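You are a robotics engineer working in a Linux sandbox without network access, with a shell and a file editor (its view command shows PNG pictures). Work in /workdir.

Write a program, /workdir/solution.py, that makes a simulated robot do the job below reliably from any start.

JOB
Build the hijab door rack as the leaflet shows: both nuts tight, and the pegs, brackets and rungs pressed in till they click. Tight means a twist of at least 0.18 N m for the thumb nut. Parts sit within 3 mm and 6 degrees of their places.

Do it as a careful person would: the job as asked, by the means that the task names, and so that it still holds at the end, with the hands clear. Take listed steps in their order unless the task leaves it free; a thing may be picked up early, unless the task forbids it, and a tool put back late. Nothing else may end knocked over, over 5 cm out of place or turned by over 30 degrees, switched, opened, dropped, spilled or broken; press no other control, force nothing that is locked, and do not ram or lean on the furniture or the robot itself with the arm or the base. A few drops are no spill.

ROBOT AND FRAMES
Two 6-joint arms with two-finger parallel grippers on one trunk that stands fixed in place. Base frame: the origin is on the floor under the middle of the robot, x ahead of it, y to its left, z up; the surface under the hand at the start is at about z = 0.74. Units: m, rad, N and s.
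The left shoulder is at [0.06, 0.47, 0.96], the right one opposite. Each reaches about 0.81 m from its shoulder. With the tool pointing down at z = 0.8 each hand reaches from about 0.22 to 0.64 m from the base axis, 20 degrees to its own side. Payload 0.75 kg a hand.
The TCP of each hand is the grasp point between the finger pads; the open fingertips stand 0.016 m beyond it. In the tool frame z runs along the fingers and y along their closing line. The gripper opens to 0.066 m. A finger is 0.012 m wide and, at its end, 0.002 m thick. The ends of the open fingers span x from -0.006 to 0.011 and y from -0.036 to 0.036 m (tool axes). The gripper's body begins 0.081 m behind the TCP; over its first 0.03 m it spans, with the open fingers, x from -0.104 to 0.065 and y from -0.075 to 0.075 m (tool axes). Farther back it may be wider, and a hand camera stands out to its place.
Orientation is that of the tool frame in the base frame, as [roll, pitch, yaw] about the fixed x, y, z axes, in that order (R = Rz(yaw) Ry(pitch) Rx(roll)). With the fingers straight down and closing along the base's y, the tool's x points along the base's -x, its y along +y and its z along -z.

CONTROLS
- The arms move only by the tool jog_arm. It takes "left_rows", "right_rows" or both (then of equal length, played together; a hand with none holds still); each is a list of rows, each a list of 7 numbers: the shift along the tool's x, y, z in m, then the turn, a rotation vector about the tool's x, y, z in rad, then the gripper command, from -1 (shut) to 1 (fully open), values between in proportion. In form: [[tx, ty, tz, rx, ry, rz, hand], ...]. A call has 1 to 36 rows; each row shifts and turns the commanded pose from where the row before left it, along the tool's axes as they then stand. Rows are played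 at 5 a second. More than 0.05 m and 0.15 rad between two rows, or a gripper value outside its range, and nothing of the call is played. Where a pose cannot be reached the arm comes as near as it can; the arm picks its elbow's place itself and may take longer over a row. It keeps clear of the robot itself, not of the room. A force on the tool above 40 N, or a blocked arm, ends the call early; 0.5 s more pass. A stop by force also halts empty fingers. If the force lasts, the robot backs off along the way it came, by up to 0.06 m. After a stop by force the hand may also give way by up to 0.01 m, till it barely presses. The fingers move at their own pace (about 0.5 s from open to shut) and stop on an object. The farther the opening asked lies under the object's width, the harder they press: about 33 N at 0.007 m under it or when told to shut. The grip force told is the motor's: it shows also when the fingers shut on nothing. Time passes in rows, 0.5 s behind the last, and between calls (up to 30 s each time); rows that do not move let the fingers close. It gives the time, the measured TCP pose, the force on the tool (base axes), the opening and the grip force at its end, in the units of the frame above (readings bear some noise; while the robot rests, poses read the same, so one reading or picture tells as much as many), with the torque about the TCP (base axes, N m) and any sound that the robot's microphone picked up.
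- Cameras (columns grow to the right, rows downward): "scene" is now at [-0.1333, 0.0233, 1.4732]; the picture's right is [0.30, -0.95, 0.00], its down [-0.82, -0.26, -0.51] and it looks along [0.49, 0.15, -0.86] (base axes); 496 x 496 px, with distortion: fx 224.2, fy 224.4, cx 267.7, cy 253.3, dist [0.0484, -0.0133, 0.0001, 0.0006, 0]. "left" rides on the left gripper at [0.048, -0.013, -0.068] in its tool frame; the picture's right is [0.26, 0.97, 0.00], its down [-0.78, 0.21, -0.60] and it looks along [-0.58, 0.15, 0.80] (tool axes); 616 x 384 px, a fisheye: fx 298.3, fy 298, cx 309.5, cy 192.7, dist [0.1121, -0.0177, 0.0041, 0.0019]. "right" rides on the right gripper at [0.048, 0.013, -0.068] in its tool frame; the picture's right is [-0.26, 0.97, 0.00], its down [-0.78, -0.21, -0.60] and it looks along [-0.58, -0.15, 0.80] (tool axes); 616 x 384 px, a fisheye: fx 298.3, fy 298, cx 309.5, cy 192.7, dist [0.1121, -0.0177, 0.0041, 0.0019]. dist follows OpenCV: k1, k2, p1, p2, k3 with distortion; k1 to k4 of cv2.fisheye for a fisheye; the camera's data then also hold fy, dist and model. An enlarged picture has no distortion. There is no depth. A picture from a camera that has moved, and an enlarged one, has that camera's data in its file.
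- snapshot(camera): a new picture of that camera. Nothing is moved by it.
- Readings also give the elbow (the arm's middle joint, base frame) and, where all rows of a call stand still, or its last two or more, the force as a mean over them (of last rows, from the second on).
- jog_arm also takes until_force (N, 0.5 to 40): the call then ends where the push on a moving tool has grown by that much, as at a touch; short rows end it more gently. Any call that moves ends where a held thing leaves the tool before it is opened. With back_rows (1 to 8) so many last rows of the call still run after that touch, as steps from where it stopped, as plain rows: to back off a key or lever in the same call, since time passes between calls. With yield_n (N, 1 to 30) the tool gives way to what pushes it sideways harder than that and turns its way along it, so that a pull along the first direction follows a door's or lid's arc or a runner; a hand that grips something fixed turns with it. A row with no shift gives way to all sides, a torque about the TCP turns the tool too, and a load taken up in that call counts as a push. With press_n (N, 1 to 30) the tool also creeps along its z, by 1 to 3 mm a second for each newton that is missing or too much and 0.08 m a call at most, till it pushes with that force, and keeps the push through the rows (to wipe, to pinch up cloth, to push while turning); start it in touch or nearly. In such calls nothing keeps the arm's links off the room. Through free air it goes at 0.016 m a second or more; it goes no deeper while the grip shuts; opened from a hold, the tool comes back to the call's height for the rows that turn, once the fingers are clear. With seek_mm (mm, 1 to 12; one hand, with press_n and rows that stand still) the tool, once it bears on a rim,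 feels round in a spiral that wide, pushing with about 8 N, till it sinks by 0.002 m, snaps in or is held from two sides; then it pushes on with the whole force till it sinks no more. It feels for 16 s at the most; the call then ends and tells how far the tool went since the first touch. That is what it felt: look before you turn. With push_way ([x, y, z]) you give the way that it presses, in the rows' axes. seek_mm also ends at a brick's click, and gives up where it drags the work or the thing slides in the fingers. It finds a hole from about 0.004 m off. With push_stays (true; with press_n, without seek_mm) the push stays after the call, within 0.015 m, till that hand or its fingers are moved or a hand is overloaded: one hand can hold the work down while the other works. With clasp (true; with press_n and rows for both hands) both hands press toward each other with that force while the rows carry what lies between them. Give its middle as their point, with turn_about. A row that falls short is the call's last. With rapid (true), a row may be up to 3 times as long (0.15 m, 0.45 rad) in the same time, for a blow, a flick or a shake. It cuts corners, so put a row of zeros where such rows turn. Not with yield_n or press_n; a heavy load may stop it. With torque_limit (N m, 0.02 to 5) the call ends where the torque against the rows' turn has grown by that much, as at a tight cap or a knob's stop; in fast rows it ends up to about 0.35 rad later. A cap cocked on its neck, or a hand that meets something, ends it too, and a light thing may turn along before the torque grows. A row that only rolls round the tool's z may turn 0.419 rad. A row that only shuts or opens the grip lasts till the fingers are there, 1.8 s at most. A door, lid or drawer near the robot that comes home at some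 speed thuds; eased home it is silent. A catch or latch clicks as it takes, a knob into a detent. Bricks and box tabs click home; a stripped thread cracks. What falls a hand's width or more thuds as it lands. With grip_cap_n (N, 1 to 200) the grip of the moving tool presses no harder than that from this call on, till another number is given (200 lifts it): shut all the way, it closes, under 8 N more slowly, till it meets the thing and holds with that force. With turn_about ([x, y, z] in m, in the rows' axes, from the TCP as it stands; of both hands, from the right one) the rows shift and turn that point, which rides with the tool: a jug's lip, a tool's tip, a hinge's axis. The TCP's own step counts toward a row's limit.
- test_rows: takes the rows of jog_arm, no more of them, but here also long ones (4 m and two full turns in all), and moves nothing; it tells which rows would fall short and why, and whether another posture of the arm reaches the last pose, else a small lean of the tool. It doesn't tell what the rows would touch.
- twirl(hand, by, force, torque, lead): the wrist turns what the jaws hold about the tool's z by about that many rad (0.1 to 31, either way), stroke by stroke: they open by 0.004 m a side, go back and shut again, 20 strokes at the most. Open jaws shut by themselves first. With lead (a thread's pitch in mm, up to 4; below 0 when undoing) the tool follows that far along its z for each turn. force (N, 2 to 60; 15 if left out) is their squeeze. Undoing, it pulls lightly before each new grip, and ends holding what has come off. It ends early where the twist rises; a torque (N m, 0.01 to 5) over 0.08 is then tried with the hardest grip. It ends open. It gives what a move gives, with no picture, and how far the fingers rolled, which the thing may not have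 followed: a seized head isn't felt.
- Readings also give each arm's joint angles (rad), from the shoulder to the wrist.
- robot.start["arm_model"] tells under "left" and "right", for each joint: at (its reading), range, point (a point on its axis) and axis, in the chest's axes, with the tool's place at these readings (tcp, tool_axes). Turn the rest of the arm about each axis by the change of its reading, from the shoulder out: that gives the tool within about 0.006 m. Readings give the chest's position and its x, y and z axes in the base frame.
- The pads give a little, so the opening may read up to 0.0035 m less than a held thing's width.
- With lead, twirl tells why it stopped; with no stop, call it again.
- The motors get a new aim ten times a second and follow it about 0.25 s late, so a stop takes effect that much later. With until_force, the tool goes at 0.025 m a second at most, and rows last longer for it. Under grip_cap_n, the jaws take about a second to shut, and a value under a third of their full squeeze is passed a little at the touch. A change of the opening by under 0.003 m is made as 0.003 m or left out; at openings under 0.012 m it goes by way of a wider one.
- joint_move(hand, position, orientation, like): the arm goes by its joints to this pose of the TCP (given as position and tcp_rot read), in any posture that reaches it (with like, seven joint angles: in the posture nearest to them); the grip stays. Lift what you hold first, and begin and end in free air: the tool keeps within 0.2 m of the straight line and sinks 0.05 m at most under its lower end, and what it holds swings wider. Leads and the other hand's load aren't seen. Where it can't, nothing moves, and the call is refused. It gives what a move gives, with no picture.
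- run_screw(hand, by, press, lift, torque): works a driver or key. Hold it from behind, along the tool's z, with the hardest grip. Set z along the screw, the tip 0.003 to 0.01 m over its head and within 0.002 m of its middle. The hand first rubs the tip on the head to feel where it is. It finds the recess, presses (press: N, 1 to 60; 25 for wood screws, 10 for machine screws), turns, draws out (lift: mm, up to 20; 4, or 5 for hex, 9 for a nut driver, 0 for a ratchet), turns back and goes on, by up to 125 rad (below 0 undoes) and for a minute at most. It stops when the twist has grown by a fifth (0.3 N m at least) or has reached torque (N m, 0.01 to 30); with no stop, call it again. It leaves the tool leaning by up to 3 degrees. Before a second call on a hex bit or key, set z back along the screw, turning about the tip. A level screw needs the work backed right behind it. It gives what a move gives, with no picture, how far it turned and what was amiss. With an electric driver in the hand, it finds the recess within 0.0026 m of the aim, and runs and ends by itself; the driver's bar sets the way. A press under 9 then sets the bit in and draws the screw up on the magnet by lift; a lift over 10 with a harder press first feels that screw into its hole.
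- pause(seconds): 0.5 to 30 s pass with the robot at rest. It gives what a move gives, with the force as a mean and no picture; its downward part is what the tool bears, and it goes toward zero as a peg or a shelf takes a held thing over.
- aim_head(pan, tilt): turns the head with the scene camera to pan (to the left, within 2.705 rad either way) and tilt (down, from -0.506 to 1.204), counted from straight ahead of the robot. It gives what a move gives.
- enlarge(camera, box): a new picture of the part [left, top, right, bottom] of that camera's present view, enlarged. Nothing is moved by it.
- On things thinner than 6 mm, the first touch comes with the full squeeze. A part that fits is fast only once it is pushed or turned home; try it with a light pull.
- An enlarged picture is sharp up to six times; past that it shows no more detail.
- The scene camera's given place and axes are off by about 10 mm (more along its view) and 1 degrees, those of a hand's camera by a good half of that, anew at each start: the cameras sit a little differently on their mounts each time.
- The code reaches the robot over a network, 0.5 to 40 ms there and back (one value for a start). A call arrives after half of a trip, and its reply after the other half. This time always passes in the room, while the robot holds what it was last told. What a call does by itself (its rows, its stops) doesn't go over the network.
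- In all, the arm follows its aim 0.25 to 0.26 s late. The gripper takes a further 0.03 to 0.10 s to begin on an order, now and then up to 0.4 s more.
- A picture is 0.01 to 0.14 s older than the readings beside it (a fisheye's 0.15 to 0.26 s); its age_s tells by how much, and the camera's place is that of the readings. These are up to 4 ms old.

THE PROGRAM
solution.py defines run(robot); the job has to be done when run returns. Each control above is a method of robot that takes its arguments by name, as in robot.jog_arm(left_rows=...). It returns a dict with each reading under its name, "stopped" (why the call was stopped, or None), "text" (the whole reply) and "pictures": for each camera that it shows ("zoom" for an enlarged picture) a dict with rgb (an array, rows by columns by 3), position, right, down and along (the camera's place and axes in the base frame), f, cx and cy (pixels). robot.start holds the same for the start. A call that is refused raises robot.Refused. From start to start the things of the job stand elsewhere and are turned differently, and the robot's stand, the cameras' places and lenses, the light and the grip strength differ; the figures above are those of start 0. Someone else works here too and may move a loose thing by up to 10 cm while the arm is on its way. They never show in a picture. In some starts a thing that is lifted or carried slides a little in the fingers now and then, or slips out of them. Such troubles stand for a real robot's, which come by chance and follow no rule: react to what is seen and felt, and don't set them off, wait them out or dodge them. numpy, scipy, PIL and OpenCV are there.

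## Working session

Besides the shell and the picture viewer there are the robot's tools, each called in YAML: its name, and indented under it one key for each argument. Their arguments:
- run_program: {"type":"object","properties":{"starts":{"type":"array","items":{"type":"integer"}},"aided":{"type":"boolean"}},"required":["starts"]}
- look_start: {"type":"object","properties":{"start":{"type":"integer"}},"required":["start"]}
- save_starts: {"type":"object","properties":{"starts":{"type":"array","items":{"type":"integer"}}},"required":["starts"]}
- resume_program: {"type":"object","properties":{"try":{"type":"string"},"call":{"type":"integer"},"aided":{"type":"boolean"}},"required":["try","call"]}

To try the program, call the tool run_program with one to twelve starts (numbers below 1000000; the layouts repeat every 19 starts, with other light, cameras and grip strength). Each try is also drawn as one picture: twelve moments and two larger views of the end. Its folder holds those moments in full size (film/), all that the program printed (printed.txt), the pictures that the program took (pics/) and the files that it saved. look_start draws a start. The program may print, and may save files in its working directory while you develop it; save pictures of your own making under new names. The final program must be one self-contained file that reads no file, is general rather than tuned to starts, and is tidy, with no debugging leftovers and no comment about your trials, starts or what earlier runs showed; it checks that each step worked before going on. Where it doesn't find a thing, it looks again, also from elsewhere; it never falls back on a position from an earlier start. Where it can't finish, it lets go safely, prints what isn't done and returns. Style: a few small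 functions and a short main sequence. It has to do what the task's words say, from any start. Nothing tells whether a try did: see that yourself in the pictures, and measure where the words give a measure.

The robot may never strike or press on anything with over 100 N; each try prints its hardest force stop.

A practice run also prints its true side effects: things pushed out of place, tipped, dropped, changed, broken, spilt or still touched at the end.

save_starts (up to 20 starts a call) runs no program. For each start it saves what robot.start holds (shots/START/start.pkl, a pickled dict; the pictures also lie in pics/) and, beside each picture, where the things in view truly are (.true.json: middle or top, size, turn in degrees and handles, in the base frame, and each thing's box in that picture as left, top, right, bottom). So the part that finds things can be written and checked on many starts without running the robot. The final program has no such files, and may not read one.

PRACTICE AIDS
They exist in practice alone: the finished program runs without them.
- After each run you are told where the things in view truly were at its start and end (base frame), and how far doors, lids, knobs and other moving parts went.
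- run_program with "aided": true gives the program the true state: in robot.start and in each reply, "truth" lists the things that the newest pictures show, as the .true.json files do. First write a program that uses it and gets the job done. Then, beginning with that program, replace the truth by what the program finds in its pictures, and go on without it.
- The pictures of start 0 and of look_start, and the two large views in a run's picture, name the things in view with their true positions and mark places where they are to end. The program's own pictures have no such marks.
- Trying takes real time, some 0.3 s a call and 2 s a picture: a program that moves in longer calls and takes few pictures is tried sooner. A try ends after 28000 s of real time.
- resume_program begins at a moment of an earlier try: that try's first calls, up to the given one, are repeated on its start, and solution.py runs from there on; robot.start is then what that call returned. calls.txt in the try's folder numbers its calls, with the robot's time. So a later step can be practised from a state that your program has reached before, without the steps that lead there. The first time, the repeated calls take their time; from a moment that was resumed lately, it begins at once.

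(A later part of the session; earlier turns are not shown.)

```bash
cd /workdir && wc -l src/*.py && cat src/a_core.py src/b_parts.py
```

```text
  332 src/a_core.py
  172 src/b_parts.py
  293 src/c_arm.py
  138 src/d_find.py
   41 src/e_plan.py
  703 src/f_job.py
 1679 total
from collections import namedtuple
from contextlib import suppress
from functools import lru_cache
from operator import itemgetter

import cv2
import numpy as np
from scipy.optimize import least_squares
from scipy.spatial import ConvexHull, cKDTree
from scipy.spatial.transform import Rotation

MM, DEG = 0.001, np.pi / 180
MATCH = itemgetter(1)


# ---------------------------------------------------------------- poses

def pose(position=(0, 0, 0), turn=(0, 0, 0)):
    """A 4 x 4 pose from a position and a rotation vector or matrix."""
    T = np.eye(4)
    T[:3, :3] = turn if np.ndim(turn) == 2 else cv2.Rodrigues(np.array(turn, float))[0]
    T[:3, 3] = position
    return T


def shift(x=0.0, y=0.0, z=0.0):
    return pose((x, y, z))


def spin(angle):
    return pose(turn=(0, 0, angle))


def pitch(angle):
    return pose(turn=(0, angle, 0))


def roll(angle):
    return pose(turn=(angle, 0, 0))


def up(T, height):
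    return shift(z=height) @ T


def inv(T):
    return pose(-T[:3, :3].T @ T[:3, 3], T[:3, :3].T)


def apply(T, points):
    return np.asarray(points) @ T[:3, :3].T + T[:3, 3]


def apart(points, A, B):
    """How far at most these points lie at pose A from where they lie at pose B."""
    return np.linalg.norm(apply(A, points) - apply(B, points), axis=1).max()


def rotvec(R):
    return Rotation.from_matrix(R).as_rotvec()


def twist(T):
    return np.r_[T[:3, 3], rotvec(T[:3, :3])]


def nudge(T, step):
    return T @ pose(step[:3], step[3:])


def heading(T):
    return np.arctan2(T[1, 0], T[0, 0])


def unit(v):
    return v / (np.linalg.norm(v, axis=-1, keepdims=True) + 1e-12)


def grid(xs, ys, z=0.0):
    return np.stack(np.meshgrid(xs, ys, [z], indexing='ij'), -1).reshape(-1, 3)


def wrap(angle, period=2 * np.pi):
    return (angle + period / 2) % period - period / 2


# ---------------------------------------------------------------- shapes

class Shape:
    """Edges (two ends and the normals of the two faces) and the convex solids that hide things."""

    def __init__(self, edges, solids):
        self.edges, self.solids = edges, solids

    def __add__(self, other):
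        return Shape(np.concatenate([self.edges, other.edges]), self.solids + other.solids)

    def at(self, T):
        edges = self.edges @ T[:3, :3].T
        edges[:, :2] += T[:3, 3]
        return Shape(edges, [solid.at(T) for solid in self.solids])

    def dots(self, spacing=5 * MM):
        """Points spread along all edges."""
        lines = [np.linspace(a, b, int(np.linalg.norm(b - a) / spacing) + 2) for a, b in self.edges[:, :2]]
        return np.unique(np.concatenate(lines).round(3), axis=0)

    def outline(self, eye):
        """Which edges show from the eye: silhouettes, and creases that face it."""
        a, b, n1, n2 = self.edges.transpose(1, 0, 2)
        sight = eye - (a + b) / 2
        front1, front2 = (sight * n1).sum(1) > 0, (sight * n2).sum(1) > 0
        return (front1 != front2) | (front1 & ((n1 * n2).sum(1) < 0.85))


class Solid:
    def __init__(self, corners, planes=None):
        self.corners = np.asarray(corners, float)
        if planes is None:
            planes = ConvexHull(self.corners).equations
            planes = planes[np.unique(planes.round(5), axis=0, return_index=True)[1]]
        self.planes = planes
        self.middle = self.corners.mean(0)
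        self.radius = np.linalg.norm(self.corners - self.middle, axis=1).max()

    def at(self, T):
        return Solid(apply(T, self.corners), self.planes @ inv(T))

    def depth(self, points):
        """How far the points lie outside (roughly; below zero inside)."""
        return (points @ self.planes[:, :3].T + self.planes[:, 3]).max(1)

    def hides(self, eye, points, margin):
        rays = points - eye
        along = np.clip(rays @ (self.middle - eye) / (rays * rays).sum(1), 0, 1)
        near = np.linalg.norm(eye + along[:, None] * rays - self.middle, axis=1) < self.radius + 2 * abs(margin)
        if near.any():
            slope = rays[near] @ self.planes[:, :3].T + 1e-12
            t = (margin - self.planes[:, :3] @ eye - self.planes[:, 3]) / slope
            near[near] = np.where(slope < 0, t, 0).max(1).clip(0) < np.where(slope > 0, t, 1).min(1).clip(None, 1)
        return near


def loft(rings, hole=False):
    """The body through stacked rings of points (counter-clockwise), or such a hole."""
    a = np.array(rings, float)
    b = np.roll(a, -1, 1)
    sides = unit(np.cross(b[1:] - a[:-1], a[1:] - b[:-1])) * (-1 if hole else 1)
    cap = np.broadcast_to(unit(np.cross(a[0], b[0]).sum(0)), (1, *a[0].shape))
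    faces = np.concatenate([-cap, sides, cap])
    around = np.stack([a, b, faces[:-1], faces[1:]], 2)
    upright = np.stack([a[:-1], a[1:], np.roll(sides, 1, 1), sides], 2)
    if hole:
        return Shape(around[-1], [])
    edges = np.concatenate([around, upright]).reshape(-1, 4, 3)
    return Shape(edges, [Solid(np.concatenate(a[k:k + 2])) for k in range(len(a) - 1)])


def ring(outline, z):
    return np.c_[outline, np.full(len(outline), z)] * MM


def arc(x, y, radius, start=0, end=360, n=24):
    angles = np.linspace(start, end, n, endpoint=end - start < 360) * DEG
    return np.c_[x + radius * np.cos(angles), y + radius * np.sin(angles)]


def lathe(profile, x=0, y=0, n=24, hole=False):
    return loft([ring(arc(x, y, r, n=n), z) for r, z in profile], hole)


def block(x, y, levels):
    """A body of stacked rectangles, each given as half length, half width and height (mm)."""
    return loft([ring([(x - a, y - b), (x + a, y - b), (x + a, y + b), (x - a, y + b)], z) for a, b, z in levels])


def union(shapes):
    return sum(shapes[1:], shapes[0])


# ---------------------------------------------------------------- pictures

def disc(size):
    return cv2.getStructuringElement(cv2.MORPH_ELLIPSE, (size, size))


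class View:
    """A picture with its lens and the camera's pose."""

    def __init__(self, picture, camera=None):
        self.rgb = np.asarray(picture['rgb'])
        self.image = cv2.GaussianBlur(self.rgb.astype(np.float32), (0, 0), 0.6)
        self.focal = np.array([picture['f'], picture.get('fy', picture['f'])])
        self.middle = np.array([picture['cx'], picture['cy']])
        self.dist = np.array(picture.get('dist', np.zeros(4)))
        self.fisheye = picture.get('model') == 'fisheye'
        axes = Rotation.from_matrix(np.array([picture[k] for k in ('right', 'down', 'along')]).T)
        self.told = pose(picture['position'], axes.as_matrix())
        self.camera = self.told if camera is None else camera
        self.blinds, self.fields = [], {}
        self.picture = picture  # DEV

    def pixels(self, points):
        p = (points - self.camera[:3, 3]) @ self.camera[:3, :3]
        r = np.hypot(p[..., 0], p[..., 1]) + 1e-12
        t = np.arctan2(r, p[..., 2]) if self.fisheye else r / np.maximum(p[..., 2], 1e-6)
        k = self.dist if self.fisheye else (*self.dist[:2], 0, 0)
        t2 = np.minimum(t * t, 3)
        bent = t * (1 + t2 * (k[0] + t2 * (k[1] + t2 * (k[2] + t2 * k[3]))))
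        return self.middle + self.focal * p[..., :2] * (bent / r)[..., None]

    def inside(self, uv, border=4):
        return ((uv > border) & (uv < np.array(self.rgb.shape[1::-1]) - 1 - border)).all(-1)

    def samples(self, shape, T, spacing=3.0):
        """Points and directions (in the shape's axes) along those of its edges that show."""
        eye = apply(inv(T), self.camera[:3, 3])
        index = np.flatnonzero(shape.outline(eye))
        a, b = shape.edges[index, 0], shape.edges[index, 1]
        nearest = a + (b - a) * np.clip(((eye - a) * (b - a)).sum(1) / ((b - a) ** 2).sum(1), 0.25, 0.75)[:, None]
        sight = nearest - eye
        length = np.linalg.norm(np.cross(b - a, sight), axis=1) / (sight ** 2).sum(1) * self.focal[0]
        ends = np.cumsum(np.minimum(length, 600))
        marks = np.arange(spacing / 2, ends[-1], spacing)
        i = np.searchsorted(ends, marks)
        part = ((ends[i] - marks) / np.minimum(length[i], 600))[:, None]
        points = b[i] + (a[i] - b[i]) * part
        keep = self.inside(self.pixels(apply(T, points)))
        for solid in shape.solids:
            keep[keep] = ~solid.hides(eye, points[keep], -0.1 * MM)
        for solid, margin in self.blinds:
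            keep[keep] = ~solid.hides(self.camera[:3, 3], apply(T, points[keep]), margin)
        return points[keep], unit(b - a)[i][keep]

    def normals(self, points, directions):
        uv = self.pixels(points)
        along = unit(self.pixels(points + directions * 1e-5) - uv)
        return uv, along[:, ::-1] * [1, -1]

    def steps(self, uv, normals, reach):
        """Offsets and strengths of the steps in colour across each edge point."""
        offsets = np.arange(-reach - 1, reach + 1.01, 0.5)
        line = (uv[:, None] + offsets[:, None] * normals[:, None]).astype(np.float32)
        side = (normals[:, None, ::-1] * [1, -1]).astype(np.float32)
        profile = sum(cv2.remap(self.image, line + k * side, None, cv2.INTER_LINEAR,
                                borderMode=cv2.BORDER_REPLICATE) for k in (-1, 0, 1)) / 3
        slope = np.linalg.norm(profile[:, 2:] - profile[:, :-2], axis=2)
        left, mid, right = slope[:, :-2], slope[:, 1:-1], slope[:, 2:]
        peak = (mid >= left) & (mid > right)
        fine = 0.25 * (left - right) / np.minimum(left - 2 * mid + right, -1e-9)
        faint = 0.05 * (profile[:, 2:-2].mean(2) + 25)
        return offsets[2:-2] + np.where(peak, fine, 0), np.where(peak, mid ** 2 / (mid ** 2 + faint ** 2), 0)

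    def field(self, slack):
        """For 12 directions, how strong an edge across that direction is within slack pixels."""
        if slack not in self.fields:
            gx, gy = (cv2.Sobel(np.log(self.image + 25), -1, *d, scale=1 / 8) for d in ((1, 0), (0, 1)))
            xx, xy, yy = (cv2.GaussianBlur((a * b).sum(2), (0, 0), 1.0) for a, b in ((gx, gx), (gx, gy), (gy, gy)))
            power = np.hypot(xx - yy, 2 * xy)
            way, strength = np.arctan2(2 * xy, xx - yy), power / (power + 0.04 ** 2)
            maps = [strength * np.exp(4 * (np.cos(way - k * np.pi / 6) - 1)).astype(np.float32) for k in range(12)]
            self.fields[slack] = np.array([cv2.GaussianBlur(cv2.dilate(m, disc(2 * slack - 1)), (0, 0), slack / 2) for m in maps])
        return self.fields[slack]

    def lookup(self, maps, poses, points, layer=0, beyond=0.0):
        """The mean of a map over the points, for each of these poses of them."""
        if len(poses) > 2000:
            return np.concatenate([self.lookup(maps, half, points, layer, beyond) for half in np.array_split(poses, 2)])
        uv = self.pixels(points @ poses[:, :3, :3].transpose(0, 2, 1) + poses[:, None, :3, 3])
        seen = self.inside(uv, 1)
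        u, v = (np.round(uv) * seen[..., None]).astype(int).transpose(2, 0, 1)
        return np.where(seen, maps[layer, v, u], beyond).mean(1)

    def rate(self, shape, poses, slack, count=120):
        """How well the shape's edges lie on the picture's at each of these poses, all near the first."""
        points, directions = self.samples(shape, poses[0], 2.0)
        if len(points) < 8:
            return np.zeros(len(poses))
        pick = np.linspace(0, len(points) - 1, min(count, len(points))).astype(int)
        _, normals = self.normals(apply(poses[0], points[pick]), directions[pick] @ poses[0, :3, :3].T)
        way = np.round(np.arctan2(normals[:, 1], normals[:, 0]) * 12 / np.pi).astype(int) % 12
        return self.lookup(self.field(slack), poses, points[pick], way, 0.2)


def scatter(spread, count):
    """Small moves, spread at random as widely as given; the first is no move."""
    steps = np.random.default_rng(0).normal(size=(count, 6)) * spread
    steps[0] = 0
    moves = np.tile(np.eye(4), (count, 1, 1))
    moves[:, :3, :3], moves[:, :3, 3] = Rotation.from_rotvec(steps[:, 3:]).as_matrix(), steps[:, :3]
    return moves


def fit(views, shape, T, spread, reaches=(6, 3, 1.5, 0.8), spacing=3.0, guess=None):
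    """Slide the shape's edges onto those of the pictures, from T or a guess, and within about spread of T.

    Gives the pose, the share of the edges that found a match, and their number.
    """
    start, T, prior = T, T if guess is None else guess, np.diag(1 / np.square(spread))
    for reach in reaches:
        rows = []
        for view in views:
            points, directions = view.samples(shape, T, spacing)
            if len(points):
                uv, normals = view.normals(apply(T, points), directions @ T[:3, :3].T)
                moved = [view.pixels(apply(nudge(T, e), points)) - uv for e in np.eye(6) * 1e-6]
                jacobian = np.stack([(m * normals).sum(1) for m in moved], 1) / 1e-6
                rows.append((jacobian, *view.steps(uv, normals, np.ceil(2 * reach + 1))))
        if not rows:
            return start, 0.0, 0
        J, offsets, strengths = (np.concatenate(part) for part in zip(*rows))
        step, drift = np.zeros(6), twist(inv(start) @ T)
        for _ in range(6):
            miss = offsets - (J @ step)[:, None]
            pull = strengths * np.exp(-0.5 * (miss / reach) ** 2)
            weight = pull.sum(1) / (pull.sum(1) + 0.25) / (2 * reach) ** 2
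            residual = (pull * miss).sum(1) / (pull.sum(1) + 1e-9)
            step += np.linalg.solve(J.T * weight @ J + prior, J.T @ (weight * residual) - prior @ (drift + step))
        T = nudge(T, step)
    match = (strengths * np.exp(-0.5 * (offsets - (J @ step)[:, None]) ** 2)).max(1)
    return T, float(match.mean()), len(match)


def locate(view, shape, T, pivot, spread, count=3000, tries=5):
    """The shape's pose and match, from many guesses round T; spread (mm, degrees) counts in the axes of pivot."""
    shape, spread = shape.at(inv(pivot) @ T), np.multiply(spread, np.repeat([MM, DEG], 3))
    guesses = pivot @ scatter(spread, count)
    guesses = guesses[np.argsort(-view.rate(shape, guesses, 7))[:tries]]
    fits = [fit([view], shape, pivot, spread, (7, 3.5, 1.5, 0.8), guess=guess) for guess in [pivot, *guesses]]
    S, match, seen = max(fits, key=lambda found: found[1] * min(found[2], 40))
    tries in (1, 2) and count < 900 or note('  locate', match, seen, mm(inv(pivot) @ S))  # DEV
    return S @ inv(pivot) @ T, match * min(seen / 40, 1)


# ---------------------------------------------------------------- the kit and the gripper (sizes in mm)

TABLE = 0.74
BAR = 14
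STUDS = [(-150, 118), (150, 118)]
HOLES = [(x, 105) for x in range(-100, 101, 50)]
ROWS = (35, -30, -95)
TABS = [(x, y) for x in (-150, 150) for y in ROWS]
SOCKETS = [shift(k * 54 * MM, 0, 14 * MM) for k in range(-2, 3)]
OPEN, SLACK = 66 * MM, 14 * MM
TIP = np.array([3.4, 0, 15.8]) * MM


def frame_shape():
    def bar(x, y, a, b, top, seam):
        body = block(x, y, [(a, b, 0.5), (a, b, top)])
        return Shape(body.edges[~seam(body.edges[:, :2].mean(1) / MM)], body.solids)
    return union([block(0, 110, [(164, 25, 0.5), (164, 25, BAR)]),
                  bar(0, -127.4, 137, 7.5, 13.8, lambda middle: abs(middle[:, 0]) > 100)]
                 + [bar(x, -25, 13, 110, 13.6, lambda middle: middle[:, 1] > 60) for x in (-150, 150)]
                 + [lathe([(5, 0), (5, BAR)], x, y, hole=True) for x, y in HOLES]
                 + [lathe([(3, BAR), (3, 28.5), (2.1, 30)], x, y) for x, y in STUDS]
                 + [lathe([(2.5, BAR), (2.5, 17.4), (1.6, 19)], x, y - 17) for x, y in STUDS]
                 + [block(x, y, [(3.8, 6.8, BAR), (3.8, 6.8, 20), (2.3, 5.3, 22)]) for x, y in TABS])


def plate_shape():
    outline = np.r_[arc(9, -30, 3, -90, 0, 5), arc(3, 24, 9, 0, 90, 7),
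                    arc(-3, 24, 9, 90, 180, 7), arc(-9, -30, 3, 180, 270, 5)]
    holes = [lathe([(r, 0), (r, 4)], 0, y, hole=True) for y, r in ((-26, 2.9), (-9, 3.5), (20, 7.2))]
    return union([loft([ring(outline, 0), ring(outline, 4)])] + holes)


def bracket_shape():
    outline = np.r_[[(-13, 0), (13, 0), (13, 42), (9, 42), (6.2, 37.8)], arc(0, 32.3, 6.2, 0, -180, 9),
                    [(-6.2, 37.8), (-9, 42), (-13, 42)]]
    body = loft([ring(outline, -8), ring(outline, 8)]).at(pose(turn=[[0, 0, 1], [1, 0, 0], [0, 1, 0]]))
    blocks = [block(0, y, [(8, b, 0), (8, b, z)]) for y, b, z in ((0, 13, 26.1), (-9.6, 3.4, 37.8), (9.6, 3.4, 37.8))]
    return Shape(body.edges, union(blocks).solids)


def rung_shape():
    end = [(6, 158), (9, 163.5), (9, 168.4), (6, 172)]
    return lathe([(r, -z) for r, z in end[::-1]] + end).at(pitch(np.pi / 2))


def rod_shape():
    """A rung without its knobs, which a camera that looks along it cannot place."""
    rung = rung_shape()
    return Shape(rung.edges[np.abs(rung.edges[:, 1, 0] - rung.edges[:, 0, 0]) > 0.1], rung.solids)


@lru_cache(64)
def finger_shape(gap):
    """Both fingers, in the tool's axes."""
    edges, solids = [], []
    for side in (-1, 1):
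        def point(x, z, out=0.0):
            return np.array([x - 0.6 - 0.0035 * z, side * (gap / 2 / MM + out + (16 - z) * 0.1024 + x * 0.016), z]) * MM
        lines = [((9, 15.8), (-0.9, 15.8)), ((9, 15.8), (18.56, -35)), ((-0.9, 15.8), (-20.77, -40)),
                 ((2.65, -1.93), (9.89, -40)), ((2.65, -1.93), (-10.98, -40)), ((9, 15.8, 1.52), (17.6, -29.92, 17.91))]
        edges += [[point(*a), point(*b), (1, 0, 0), (-1, 0, 0)] for a, b in lines]
        tip = [point(x, 15.7, out) for x in (9, -0.87) for out in (0, 1.4)]
        knee = [point(x, -32, out) for x in (18.1, -17.9) for out in (0, 19)]
        root = [point(x, z, out) for x, z in ((29, -42), (31, -80), (-26, -55), (-26, -80)) for out in (0, 30)]
        solids += [Solid(tip + knee), Solid(knee + root)]
    return Shape(np.array(edges, float), solids)


def nut_shape():
    return union([lathe([(8, 0), (8, 3)]), lathe([(14.25, 3), (14.25, 12)], n=12), lathe([(3.15, 0), (3.15, 12)], hole=True)])


def peg_shape():
    return lathe([(9, 0), (9, 2.5), (5.4, 8.3), (5.4, 32), (10.5, 36.8), (10.5, 45.8), (7, 50)]) + lathe([(4, -11), (4.7, -10), (4.7, 0)])


DOWN = pose(turn=np.diag([-1.0, 1.0, -1.0]))
BODY = union([block(0, 0, [(38, 75, -200), (38, 75, -81)]), block(-19.5, 0, [(84.5, 28, -200), (84.5, 28, -81)]),
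              block(52, 0, [(14, 27, -85), (14, 27, -60)])])
HAND = np.concatenate([solid.corners for solid in BODY.solids + finger_shape(OPEN).solids])


def holds(points, yaws, leans, depth, across=3.4):
    """Tool poses that take a part at these points of it, so deep between the fingers (mm, degrees)."""
    return [shift(*np.multiply(point, MM)) @ spin(yaw * DEG) @ pitch(-lean * DEG) @ DOWN @ shift(-across * MM, 0, -depth * MM)
            for point in points for yaw in yaws for lean in leans]


def end_holds(height, leans):
    """Tool poses that take a fallen part by its foot and its top, whose middle is at this height (mm, degrees)."""
    return [shift(z=height * MM) @ roll(np.pi / 2) @ grip for grip in holds([(0, 0, 0)], (0, 180), leans, 11)]


def turned(poses, step):
    return np.array([spin(angle * DEG) @ T for T in poses for angle in range(0, 360, step)])


def lying(turn, height):
    return shift(z=TABLE + height * MM) @ turn


class Kind:
    """A kind of part.

    tint: its colour against the table's.  rests: how it lies as laid out, and how it may after a fall.
    turns: what leaves it alike.  grips, thumbs: tool poses that hold it, and that press it in.
    lead: the point that enters first.  touch, loose: its height over its seat at the first touch, and once let go.
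    close: the shape that a hand's camera goes by, if not the whole.
    """

    def __init__(self, name, shape, tint, rests, turns, grips=(), thumbs=(), lead=(0, 0, 0), touch=0, loose=0, close=None):
        self.name, self.shape, self.tint, self.rests, self.turns = name, shape, tint, rests, np.array(turns)
        self.lead, self.touch, self.loose, self.close = np.multiply(lead, MM), touch * MM, loose * MM, close or shape
        self.dots, self.hull = shape.dots(), Solid(np.concatenate([solid.corners for solid in shape.solids]))
        self.core = self.hull.middle + 0.55 * (self.dots[::len(self.dots) // 16] - self.hull.middle)
        self.grips = [(grip, min(self.width(grip) + SLACK, OPEN)) for grip in grips]
        self.thumbs = [(thumb, 0.0) for thumb in thumbs]
        self.on_table = [rest for rest in rests if apply(rest, self.dots)[:, 2].min() < TABLE + MM]
        self.anyhow = self.on_table + [up(rest, BAR * MM) for rest in self.on_table] + [
            rest for rest in rests if apply(rest, self.dots)[:, 2].min() >= TABLE + MM]

    def width(self, grip):
        inside = apply(inv(grip), self.dots)
        return np.ptp(inside[(np.abs(inside[:, 0] - TIP[0]) < 10 * MM) & (inside[:, 2] < TIP[2]), 1])

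    def middle(self, T):
        return apply(T, self.hull.middle)

    def centred(self, T, spot):
        """The pose T, slid along the table till the part's middle is over the spot."""
        return shift(*(spot - self.middle(T))[:2]) @ T

    def headings(self, rests, step):
        """These ways to lie, each turned every way that makes a difference, in steps of so many degrees."""
        alike = (self.turns[:, 2, 2] > 0).sum()
        return [spin(angle * DEG) @ rest for rest in rests
                for angle in range(0, 360 // alike if abs(rest[2, 2]) > 0.99 else 360, step)]


FRAME = frame_shape()
FRAME_DOTS = grid(np.arange(-0.162, 0.164, 0.004), np.arange(-0.132, 0.135, 0.004), 0.009)
FRAME_DOTS = np.r_[FRAME.dots(), FRAME_DOTS[np.min([bar.depth(FRAME_DOTS) for bar in FRAME.solids], 0) < 0]]
UPRIGHT, HALF, ROUND = np.eye(4), turned([np.eye(4)], 180), turned([np.eye(4)], 30)
PLATE = Kind('plate', plate_shape(), (-0.17, -0.25), [lying(UPRIGHT, 13), lying(UPRIGHT, 0)],
             [UPRIGHT, shift(z=4 * MM) @ pitch(np.pi)], holds([(0, -7, 2)], (90, -90), (0, 10, 20, 30), 12.5),
             lead=(0, -9, 0), touch=16, loose=1.5)
NUT = Kind('nut', nut_shape(), (0.1, 0.83),
           [lying(UPRIGHT, 0), lying(roll(np.pi / 2) @ spin(15 * DEG), 13.8), lying(roll(np.pi), 12)],
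           ROUND, holds([(0, 0, 7.5)], (15,), (*range(-40, 41, 10), -55, 55, -70, 70), 12.5)
           + holds([(0, 0, 6)], (15,), (-145, 145), 12.5), touch=12, loose=5.6)
PEG = Kind('peg', peg_shape(), (0.03, 0.1), [lying(UPRIGHT, 14), lying(roll(87.7 * DEG), 9)],
           ROUND, holds([(0, 0, 41)], (0,), (0, 10, 20, 30, 40, 50, 55, 60, -50, -55, -60, 75, 105, 125), 11)
           + holds([(0, 0, 20)], (0,), (90, -90), 11) + end_holds(19.5, (0, 15)),
           holds([(0, 0, 50)], (0,), (0, 10, 20), 15.8), lead=(0, 0, -11), touch=11, loose=6)
BRACKET = Kind('bracket', bracket_shape(), (-0.12, -0.17),
               [lying(UPRIGHT, 0), lying(pitch(np.pi / 2), 8), lying(roll(np.pi / 2), 13)], HALF,
               holds([(0, 0, 28)], (0,), range(-55, 56, 5), 11) + holds([(0, 0, 20)], (90,), range(-55, 56, 5), 11)
               + holds([(0, 0, 36)], (0,), (40, 45, 50), 12) + holds([(0, -10, 36)], (70, 90, 110), (35, 40, 45, 48, 51), 12)
               + holds([(0, 0, 16)], (0, 90), (70, 90, 110, 130, -70, -90, -110), 11) + end_holds(21, range(0, 180, 18)),
               holds([(0, 0, 26.5)], (0,), range(0, 31, 5), 15.8), touch=8, loose=2)
RUNG = Kind('rung', rung_shape(), (0.31, 0.13), [lying(UPRIGHT, z) for z in (19, 9, 46.3)], HALF,
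            holds([(x, 0, 0) for x in (0, -30, -60, -120)], (0,), range(0, 46, 5), 12),
            holds([(0, 0, 6)], (90,), (0, 10), 15.8), touch=12, close=rod_shape())
STRIP_BASE = block(0, 0, [(130, 18, 0.5), (130, 18, 14)])
STRIP = Kind('strip of pegs', union([STRIP_BASE] + [PEG.shape.at(T) for T in SOCKETS]), PEG.tint, [lying(UPRIGHT, 0)], HALF)
STEPS = [(kind, shift(*np.multiply(place, MM))) for kind, places in (
    (PLATE, [(x, y + 9, BAR) for x, y in STUDS]), (NUT, [(x, y, BAR + 4) for x, y in STUDS]),
    (PEG, [(x, y, BAR) for x, y in HOLES[::-1]]), (BRACKET, [(x, y, BAR) for x, y in TABS]),
    (RUNG, [(0, y, BAR + 32.3) for y in ROWS])) for place in places]
```

```bash
cd /workdir && cat src/e_plan.py && sed -n 1,420p src/f_job.py
```

```text
# ---------------------------------------------------------------- choosing a grasp

Choice = namedtuple('Choice', 'strain arm grip opening poses')


def is_clear(T, opening, dots):
    """Whether the gripper at T keeps off the table and off these points."""
    near = apply(inv(T), dots)
    return all(apply(T, solid.corners)[:, 2].min() > TABLE + low and solid.depth(near).min() > margin
               for solids, low, margin in ((BODY.solids, 10 * MM, 6 * MM), (finger_shape(opening).solids, -1.5 * MM, MM))
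               for solid in solids)


def choose(arm, grips, stops, dots, least=40):
    """The easiest and best balanced grip that serves at each stop (a stack of poses to pick one from), or None."""
    options, best = [], None
    for grip, opening in grips:
        strains = [arm.strain(poses @ grip) + (grip[0, 3] / 0.08) ** 2 for poses in stops]
        options.append((sum(strain.min() for strain in strains), grip, opening, strains))
    for bound, grip, opening, strains in sorted(options, key=lambda option: option[0]):
        if bound >= least:
            break
        total, chosen = 0, []
        for poses, strain in zip(stops, strains):
            usable = (i for i in np.argsort(strain) if total + strain[i] < least
                      and is_clear(poses[i] @ grip, opening, dots) and arm.reaches(poses[i] @ grip))
            i = next(usable, None)
            if i is None:
                break
            total, chosen = total + strain[i], chosen + [poses[i]]
        else:
            best, least = Choice(total, arm, grip, opening, chosen), total
    return best


def must(choice, name):
    if not choice:
        raise Trouble(f'the hand cannot get at the {name}')
    return choice


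# ---------------------------------------------------------------- the bench: what lies where

PARK = {'left': shift(0.25, 0.5, 1.05) @ DOWN, 'right': shift(0.3, -0.42, 1.05) @ DOWN}
LOOKS = {'left': [(-100, 0, 200, 0, 0), (-40, 60, 130, -50, 0), (-100, 30, 130, 40, 0), (-80, -40, 130, 0, -15),
                  (0, 120, 110, -30, 10), (20, 60, 150, 10, -20)],
         'right': [(-40, -90, 210, 65, -25), (-70, -160, 140, 20, -10), (0, -120, 130, 90, -25),
                   (-60, -40, 140, 60, -35), (20, -180, 180, 110, -20), (-70, -170, 120, 90, 0)]}
HEAD_AIMS = [(0.2, 0.75), (0.3, 0.85), (0.22, 0.95)]
HANDLES = [(grip, OPEN) for grip in holds([(x, 110, 2) for x in (-25, -75, -105)], (0,), (10, 20), 18, 4)]
YARD = grid((0.1, 0.07, 0.04, 0), (-0.085, -0.05, -0.015))
LOOKOUTS = [(grip, OPEN) for grip in holds([(0, 0, 0)], (0,), (0, 20, 40), 70, -15)]
Part = namedtuple('Part', 'kind pose')


def others(parts, but):
    """These parts, but for the one at this pose."""
    return [Part(kind, T) for kind, T in parts if but is None or np.linalg.norm(kind.middle(T) - kind.middle(but)) > MM]


class Bench:
    """The arms, the frame with what is fitted to it, the loose parts and the one that is held."""

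    def __init__(self, robot):
        self.robot, self.left, self.right = robot, Arm(robot, 'left'), Arm(robot, 'right')
        self.arm, self.frame, self.fitted, self.loose, self.load = None, None, [], [], None
        self.levellings, self.edge, self.clutter, self.homes = {}, None, np.zeros((0, 3)), None
        self.vacated, self.heard = [], 0

    def clicks(self):
        return self.left.snaps + self.right.snaps

    def built(self):
        return [Part(kind, self.frame @ seat) for kind, seat in self.fitted]

    def missing(self, kind):
        return sum(other is kind for other, _ in STEPS) - sum(other is kind for other, _ in self.fitted + self.loose)

    def solids(self):
        return FRAME.at(self.frame).solids + [kind.hull.at(T) for kind, T in self.built() + self.loose]

    def dots(self, but=None):
        """Points all over what stands in the way, but for the part at this pose."""
        parts = [apply(T, kind.dots) for kind, T in others(self.built() + self.loose, but)]
        return np.concatenate([self.clutter, *parts] + [apply(self.frame, FRAME_DOTS)] * (but is not self.frame))

    def use(self, arm):
        """One arm works at a time; the other waits out of the way and out of the head's view."""
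        if self.arm not in (None, arm):
            glide(self, self.arm, PARK[self.arm.hand])
        self.arm = arm
        return arm


class Load:
    """A part in the fingers."""

    def __init__(self, choice, kind, origin):
        self.arm, self.kind, self.origin, self.opening = choice.arm, kind, origin, choice.opening
        self.hold, self.width, self.seat = inv(self.arm.tool) @ origin, kind.width(choice.grip), None
        self.hold[1, 3] -= kind.middle(self.hold)[1]

    @property
    def pose(self):
        return self.arm.tool @ self.hold

    @property
    def lead(self):
        return apply(self.hold, self.kind.lead)

    def is_held(self):
        return abs(self.arm.gap - self.width) < 5 * MM

    def see(self, view):
        """See how it now sits in the fingers."""
        for spread in ((2.5, 0.7, 2.5, 1.5, 4, 3), (6, 1, 6, 3, 15, 10)):
            T, match = locate(view, self.kind.close, self.pose, self.arm.tool @ shift(*TIP * 0.75), spread)
            if match > 0.55:
                break
        show('held', view, [(self.kind.shape, T)])  # DEV
        note('held', self.kind.name, match, mm(shift(*-TIP) @ inv(self.arm.tool) @ T @ inv(self.hold) @ shift(*TIP)))  # DEV
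        if match < 0.45 or not self.is_held():
            raise Trouble(f'the {self.kind.name} does not sit in the fingers as it did')
        self.hold = inv(self.arm.tool) @ T
        view.blinds += [(solid.at(T), MM) for solid in self.kind.shape.solids]


def photograph(bench, pan, tilt):
    """The head's pictures of the table, set level by the frame in them, whose pose is noted."""
    scene = View(bench.robot.aim_head(pan=pan, tilt=tilt)['pictures'].get('scene')
                 or bench.robot.snapshot(camera='scene')['pictures']['scene'])
    views = [zoom(bench.robot, scene, *tile) for tile in TILES]
    keep('survey', dict(zooms=[view.picture for view in views], truth=bench.robot.truth))  # DEV
    if (pan, tilt) not in bench.levellings:
        T, eye = find_frame(views, (0.03, 0.03, 0.03)), scene.told[:3, 3]
        righting = pose(eye, np.cross(T[:3, 2], (0, 0, 1))) @ pose(-eye)
        bench.levellings[pan, tilt] = up(righting, TABLE - (righting @ T)[2, 3])
    for view in views:
        view.camera = bench.levellings[pan, tilt] @ view.told
    bench.frame = level(find_frame(views, (5e-4, 2e-3, 2e-3)))
    add_tints(views)
    return views


def survey(bench):
    """With both arms out of the way, photograph the table; from other angles if the frame does not show."""
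    bench.use(None)
    for aim in HEAD_AIMS[:-1]:
        with suppress(Trouble):
            return photograph(bench, *aim)
    return photograph(bench, *HEAD_AIMS[-1])


def take_stock(bench):
    """Find all the parts as they are laid out, the table's edge and what else stands about."""
    views, bench.loose = survey(bench), []
    for kind, count in ((NUT, 2), (RUNG, 3), (STRIP, 1), (BRACKET, 6), (PLATE, 2)):
        bench.loose += [Part(kind, T) for T in find_parts(views, kind, kind.rests[:1], count, bench.solids())]
    strips = [T for kind, T in bench.loose if kind is STRIP]
    if not strips:
        raise Trouble('the pegs are not to be seen')
    bench.loose = [part for part in bench.loose if part.kind is not STRIP] + [Part(PEG, strips[0] @ T) for T in SOCKETS]
    bench.edge = find_edge(views[0])
    bench.clutter = np.r_[find_clutter(views, bench.dots()), apply(strips[0], STRIP_BASE.dots())]
    for view in views:  # DEV
        show(f'stock{views.index(view)}', view, [(kind.shape, T) for kind, T in bench.loose] + [(FRAME, bench.frame)])  # DEV


def sight_rungs(bench):
    """See anew where the rungs lie along their length, which only the head's camera can tell."""
    views = survey(bench)
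    for k, (kind, T) in enumerate(bench.loose):
        if kind is RUNG:
            S, match = max((locate(view, kind.shape, S, S, (2, 2, 0.1, 0.1, 0.1, 0.5), 200, 1)
                            for view in views for S in (T @ shift(x * MM) for x in range(-16, 17, 4))), key=MATCH)
            note('sighted', match, mm(inv(T) @ S))  # DEV
            bench.loose[k] = Part(kind, S if match > 0.45 else T)


def see_frame(bench, view):
    """The frame's pose as the hand in use now has to reckon with it."""
    view.blinds += [(solid.at(T), MM) for kind, T in bench.built() for solid in kind.shape.solids]
    pivot = shift(*bench.arm.tool[:2, 3], TABLE)
    for spread, tries in (((3, 3, 2, 0.3, 0.3, 0.6), 1), ((10, 10, 2, 0.3, 0.3, 3), 8)):
        T, match = locate(view, FRAME, bench.frame, pivot, spread, tries=tries)
        if match > 0.45:
            show('frame', view, [(FRAME, T)])  # DEV
            bench.frame = level(T)
            return T
    show('noframe', view, [(FRAME, T)])  # DEV
    raise Trouble('the frame is not where it was')


# ---------------------------------------------------------------- moving about

def is_safe(bench, T, dots):
    """Whether the hand in use, and what it holds, pass well clear of everything at T."""
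    low = [apply(T, TIP)[None]] + ([apply(T @ bench.load.hold, bench.load.kind.dots)] if bench.load else [])
    low = np.concatenate(low)
    return (low[:, 2].min() > TABLE + 0.029 and dots.query(low)[0].min() > 10 * MM
            and is_clear(up(T, -8 * MM), round(max(bench.arm.opening, bench.arm.gap), 3), dots.data))


def glide(bench, arm, T):
    """Go up, across and down to T, no higher than what stands in between asks."""
    dots = cKDTree(bench.dots())
    for height in np.arange(TABLE + 0.04, 1.06, 0.01):
        first, last = (up(S, max(0, height - S[2, 3])) for S in (arm.goal, T))
        if all(is_safe(bench, arm.place(q), dots) for q in [arm.posture(first), *arm.route(arm.posture(first), last, 0.015)]):
            return arm.line(first, last, T)
    raise Trouble('there is no clear way')


def calibrate(bench, arm):
    """Learn where the arm truly is, by looking at the frame from several postures."""
    bench.use(arm)
    arm.sights, before = [], bench.frame
    for x, y, z, yaw, tilt in LOOKS[arm.hand]:
        arm.travel(arm.nearer(pose(before[:3, 3] + np.multiply((x, y, z), MM)) @ spin(yaw * DEG) @ pitch(tilt * DEG) @ DOWN))
        view = arm.look()
        spread = np.repeat((4, 1.2) if arm.sights else (14, 3), 3)
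        T, match = locate(view, FRAME, before, view.camera, spread, count=6000)
        show('sight', view, [(FRAME, T)])  # DEV
        if match > 0.6:
            arm.learn(before @ inv(T) @ view.camera)
    arm.travel(arm.tool)
    survey(bench)
    if len(arm.sights) < 5 or apart(FRAME_DOTS, before, bench.frame) > 2 * MM:
        raise Trouble(f'the {arm.hand} hand did not get a steady view of the frame')


def frame_homes(bench):
    """Two poses for the frame, between the parts on its left and the rungs on its right.

    At the first the left hand can stand upright over both studs; at the second the table bears all of it.
    """
    shoulder = apply(bench.left.base, bench.left.points[1])
    rungs = max((apply(T, kind.dots)[:, 1].max() for kind, T in bench.loose if kind is RUNG), default=-1)
    y = min([T[1, 3] - (0.21 if kind is PEG else 0.19) for kind, T in bench.loose
             if kind in (PEG, NUT) and T[1, 3] > bench.frame[1, 3]], default=bench.frame[1, 3])
    y = max(y, rungs + 0.175)
    x = shoulder[0] + np.clip(np.sqrt(0.578 ** 2 - (shoulder[1] - y + STUDS[1][0] * MM) ** 2) - STUDS[1][1] * MM, 0.265, 0.33)
    places = (x, y), (max(bench.edge + 0.138, x, shoulder[0] + 0.3), np.clip(rungs + 0.2, y - 0.06, y))
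    return [shift(*place, TABLE) @ spin(-np.pi / 2) for place in places]


def frame_handle(bench, goal):
    """The left hand's grip on the top bar for a slide to this pose, with no deeper a stoop of the shoulder than need be."""
    postures = [bench.left.solve(bench.frame @ grip) for grip, _ in HANDLES]
    stoops = [np.inf if q is None else max(q[1], 62 * DEG) for q in postures]
    handles = [handle for handle, stoop in zip(HANDLES, stoops) if stoop < min(stoops) + DEG]
    return must(choose(bench.left, handles, [bench.frame[None], goal[None]], bench.dots(bench.frame)), 'frame').grip


def move_frame(bench, goal):
    """Slide the frame by its top bar, unless it lies near enough to this pose."""
    for slack in (20, 12, 12, 20):
        if apart(FRAME_DOTS, goal, bench.frame) < slack * MM:
            return
        arm, handle = bench.use(bench.left), frame_handle(bench, goal)
        arm.opening = OPEN
        glide(bench, arm, up(bench.frame @ handle, 0.035))
        arm.land(see_frame(bench, arm.look()) @ handle, TIP, 2 * MM)
        arm.grip(0)
        if abs(arm.gap - 0.05) > 5 * MM:
            raise Trouble('the frame is not in the fingers')
        arm.line(goal @ handle, pace=0.012)
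        arm.grip(OPEN)
        bench.frame = goal
        arm.line(up(arm.goal, 0.05))
        survey(bench)
        note('frame moved', goal[:2, 3] / MM, mm(inv(goal) @ bench.frame))  # DEV
    raise Trouble('the frame does not slide')


# ---------------------------------------------------------------- looking for a lost part

def overlook(bench):
    """Pictures of the whole table by the hands' cameras, which see behind what the head's cannot."""
    views = []
    for y, _ in TILES:
        arm = bench.use(bench.left if y > 0 else bench.right)
        arm.opening = OPEN
        glide(bench, arm, arm.nearer(shift(0.4, y, 0.97) @ pitch(15 * DEG) @ DOWN))
        views.append(arm.look())
        add_tints(views[-1:])
    keep('overlook', dict(zooms=[view.picture for view in views], cameras=[view.camera for view in views]))  # DEV
    return views


def examine(bench, kind, spot, ways):
    """Look from near by whether a part of this kind lies at the spot, and in which of these ways."""
    choices = (choose(arm, LOOKOUTS, [shift(*spot) @ ROUND], bench.dots()) for arm in (bench.left, bench.right))
    choice = min(filter(None, choices), key=lambda choice: choice.strain, default=None)
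    if choice:
        arm, arm.opening = bench.use(choice.arm), OPEN
        glide(bench, arm, choice.poses[0] @ choice.grip)
        view, guesses = arm.look(), [kind.centred(T, spot) for T in ways]
        keep('examine', dict(picture=view.picture, camera=view.camera, blinds=[(s.corners, m) for s, m in view.blinds], spot=spot, kind=kind.name))  # DEV
        T, match = max((locate(view, kind.close, T, shift(*kind.middle(T)), (8, 8, 1, 4, 4, 6), 800, 2) for T in guesses), key=MATCH)
        if match < 0.65:
            T, match = locate(view, kind.close, T, shift(*kind.middle(T)), (3, 3, 3, 15, 15, 10), 6000, 20)
        note('EXAMINED', kind.name, match, kind.middle(T) / MM, T[2, :3])  # DEV
        show('examined', view, [(kind.shape, T)])  # DEV
        if match > 0.55 and is_free(kind, T, bench.solids()):
            bench.loose.append(Part(kind, T))


def find_missing(bench, kind):
    """Look for those parts of this kind that are not where they were, however they may lie now."""
    for look in (survey, overlook):
        if bench.missing(kind):
            for T in find_parts(look(bench), kind, kind.anyhow, bench.missing(kind) + 3, bench.solids()):
                known = any(np.linalg.norm((other.middle(S) - kind.middle(T))[:2]) < 0.02 for other, S in bench.loose)
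                if bench.missing(kind) and not known:
                    examine(bench, kind, kind.middle(T), kind.headings(kind.anyhow, 15))


# ---------------------------------------------------------------- handling a part

def take(bench, kind, choice):
    """Pick up the part at the choice's first pose."""
    arm, noted, grip = bench.use(choice.arm), choice.poses[0], choice.grip
    arm.opening = choice.opening
    glide(bench, arm, up(noted @ grip @ shift(z=-0.025), 0.015))
    view, bench.loose = arm.look(), others(bench.loose, noted)
    spread = (4, 4, 0.7, 0.2, 0.2, 1) if kind is RUNG else (4, 4, 1.5, 0.5, 0.5, 6)
    T, match = locate(view, kind.close, noted, shift(*kind.middle(noted)), spread)
    show('loose', view, [(kind.shape, T)])  # DEV
    if match < 0.45:
        raise Trouble(f'the {kind.name} is not where it was')
    if np.linalg.norm(kind.middle(T) - kind.middle(noted)) > 8 * MM:
        bench.loose.append(Part(kind, T))
        raise Trouble(f'the {kind.name} has shifted')
    try:
        arm.land(T @ grip, TIP, 1.5 * MM)
    except Blocked:
        bench.clutter = np.r_[bench.clutter, apply(arm.tool, TIP + grid([0], (-arm.gap / 2, arm.gap / 2)))]
        raise
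    arm.grip(0)
    bench.load = Load(choice, kind, T)
    note('gripped', arm.gap / MM, bench.load.width / MM, mm(inv(T @ grip) @ arm.tool))  # DEV
    if not bench.load.is_held():
        raise Trouble(f'the {kind.name} is not in the fingers')
    arm.line(up(arm.goal, 0.025), pace=0.008)
    if kind is BRACKET:
        bench.vacated.append(T[:3, 3])


def let_go(bench):
    arm, opening = bench.load.arm, bench.load.opening
    bench.load = None
    arm.grip(opening)
    arm.line(up(arm.goal, 0.035))


def put_down(bench, T):
    """Set the held part down at T."""
    load, arm, kind = bench.load, bench.use(bench.load.arm), bench.load.kind
    tool = T @ inv(load.hold)
    glide(bench, arm, up(tool, 0.032))
    with suppress(Trouble):
        load.see(arm.look())
    arm.land(pose(kind.middle(T) - kind.middle(tool @ load.hold)) @ tool, load.lead, 2 * MM)
    arm.bear([(0, 0, -2)] * 2 + [(0, 0, 0)], load.lead)
    note('put down', mm(inv(T) @ load.pose))  # DEV
    bench.loose.append(Part(kind, kind.centred(T, kind.middle(load.pose))))
    let_go(bench)


def spots(bench, kind, rest, places):
    """The poses at which the part would lie free at one of these places."""
    taken = cKDTree(bench.dots()[:, :2])
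    poses = (kind.centred(T, place) for place in places for T in turned([rest], 15))
    return np.array([T for T in poses if apply(T, kind.dots)[:, 0].min() > bench.edge + 0.01
                     and taken.query(apply(T, kind.hull.corners)[:, :2])[0].min() > 0.02])


def carries(bench, kind, parts, goals, least):
    """For each arm and each of these loose parts, the easiest way to bring it to one of the goals."""
    choices = (choose(arm, kind.grips, [T @ kind.turns, goals], bench.dots(T), least)
               for arm in (bench.left, bench.right) for T in parts if len(goals))
    return sorted(filter(None, choices), key=lambda choice: choice.strain + (choice.arm is bench.right))


def handiest(bench, kind, poses, goals):
    """Those of these poses of a part from which the left hand carries it on most easily to one of the goals."""
    dots = bench.dots()
    choices = [choose(bench.left, kind.grips, [T @ kind.turns, goals], dots) for T in poses]
    strains = np.array([choice.strain if choice else np.inf for choice in choices])
    return poses[strains < strains.min(initial=40) + 4]


def plan_raising(bench, kind, T, goals):
    """The next move with a fallen part, and whether that is to one of the upright goals; else it lays it ready for that."""
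    raising = carries(bench, kind, [T], goals, 40)
    if not raising or raising[0].strain > 22:
        rest = max(kind.on_table, key=lambda rest: ((T @ kind.turns)[:, 2, :3] @ rest[2, :3]).max())
        ready = handiest(bench, kind, spots(bench, kind, rest, apply(bench.frame, YARD[4::3])), goals)
        moves = carries(bench, kind, [T], ready, 40)
        if moves:
            return moves[0], False
    return must(next(iter(raising), None), kind.name), True


def plan_fetch(bench, kind, seats):
    """The next move with a part of this kind, and whether that is to its seat; else it is to a handier place."""
    parts, yard = [T for other, T in bench.loose if other is kind], apply(bench.frame, YARD)
    fallen = [T for T in parts if abs(T[2, 2]) < 0.7]
    if fallen and kind is PEG:
        return plan_raising(bench, kind, fallen[0], seats)
    if fallen and kind is BRACKET:
        return plan_raising(bench, kind, fallen[0], spots(bench, kind, kind.on_table[0], yard))[0], False
    parts = [T for T in parts if (np.abs(kind.middle(inv(bench.frame) @ T)) < FRAME_DOTS.max(0))[:2].all()] or parts
    direct = carries(bench, kind, parts, seats, 40)
    if direct and (direct[0].strain < 5 or kind in (PEG, RUNG)):
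        return direct[0], True
    for places in (yard, bench.vacated):
        moves = carries(bench, kind, parts, spots(bench, kind, kind.on_table[0], places), 40)
        for move in sorted(moves, key=lambda move: (-round(move.poses[0][0, 3], 2), move.strain)):
            if places is bench.vacated or carries(bench, kind, move.poses[1:], seats, 8):
                return move, False
        if direct:
            return direct[0], True
    raise Trouble(f'no {kind.name} is within reach')


def topple(bench, T):
    """Turn a nut that lies on its head or its side toward upright, and let it fall on from there."""
    tilt, height = (100, 15.6) if T[2, 2] < -0.5 else (45, 7.6)
    places = apply(bench.frame, YARD + (-0.04, 0.04, 0))
    goals = np.concatenate([spots(bench, NUT, lying(pitch(a * DEG) @ spin(-15 * DEG), height), places) for a in (tilt, -tilt)])
    choice = must(next(iter(carries(bench, NUT, [T], goals, 40)), None), NUT.name)
    note('STAGE', 'nut', choice.arm.hand, choice.strain, choice.poses[0][:3, 3], choice.poses[1][:3, 3], np.arccos(-choice.grip[2, 2]) / DEG)  # DEV
    take(bench, NUT, choice)
    put_down(bench, choice.poses[1])
    T = bench.loose.pop().pose
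    examine(bench, NUT, NUT.middle(T), [S for S in NUT.headings(NUT.on_table, 15) if S[:2, 2] @ T[:2, 2] > -0.1])


def fetch(bench, kind, seat):
    """Take a loose part so that it can go onto the seat, laying it ready first if need be."""
    for _ in range(6):
        find_missing(bench, kind)
        if kind is RUNG:
            sight_rungs(bench)
        fallen = [T for other, T in bench.loose if other is kind is NUT and T[2, 2] < 0.5]
        if fallen:
            topple(bench, fallen[0])
            continue
        choice, ready = plan_fetch(bench, kind, bench.frame @ seat @ kind.turns)
        note('FETCH' if ready else 'STAGE', kind.name, choice.arm.hand, choice.strain, choice.poses[0][:3, 3], choice.poses[1][:3, 3], np.arccos(-choice.grip[2, 2]) / DEG)  # DEV
        take(bench, kind, choice)
        if ready:
            bench.load.seat = inv(bench.frame) @ choice.poses[1]
            return
        put_down(bench, choice.poses[1])
    raise Trouble(f'no hand can take a {kind.name} the right way')
```

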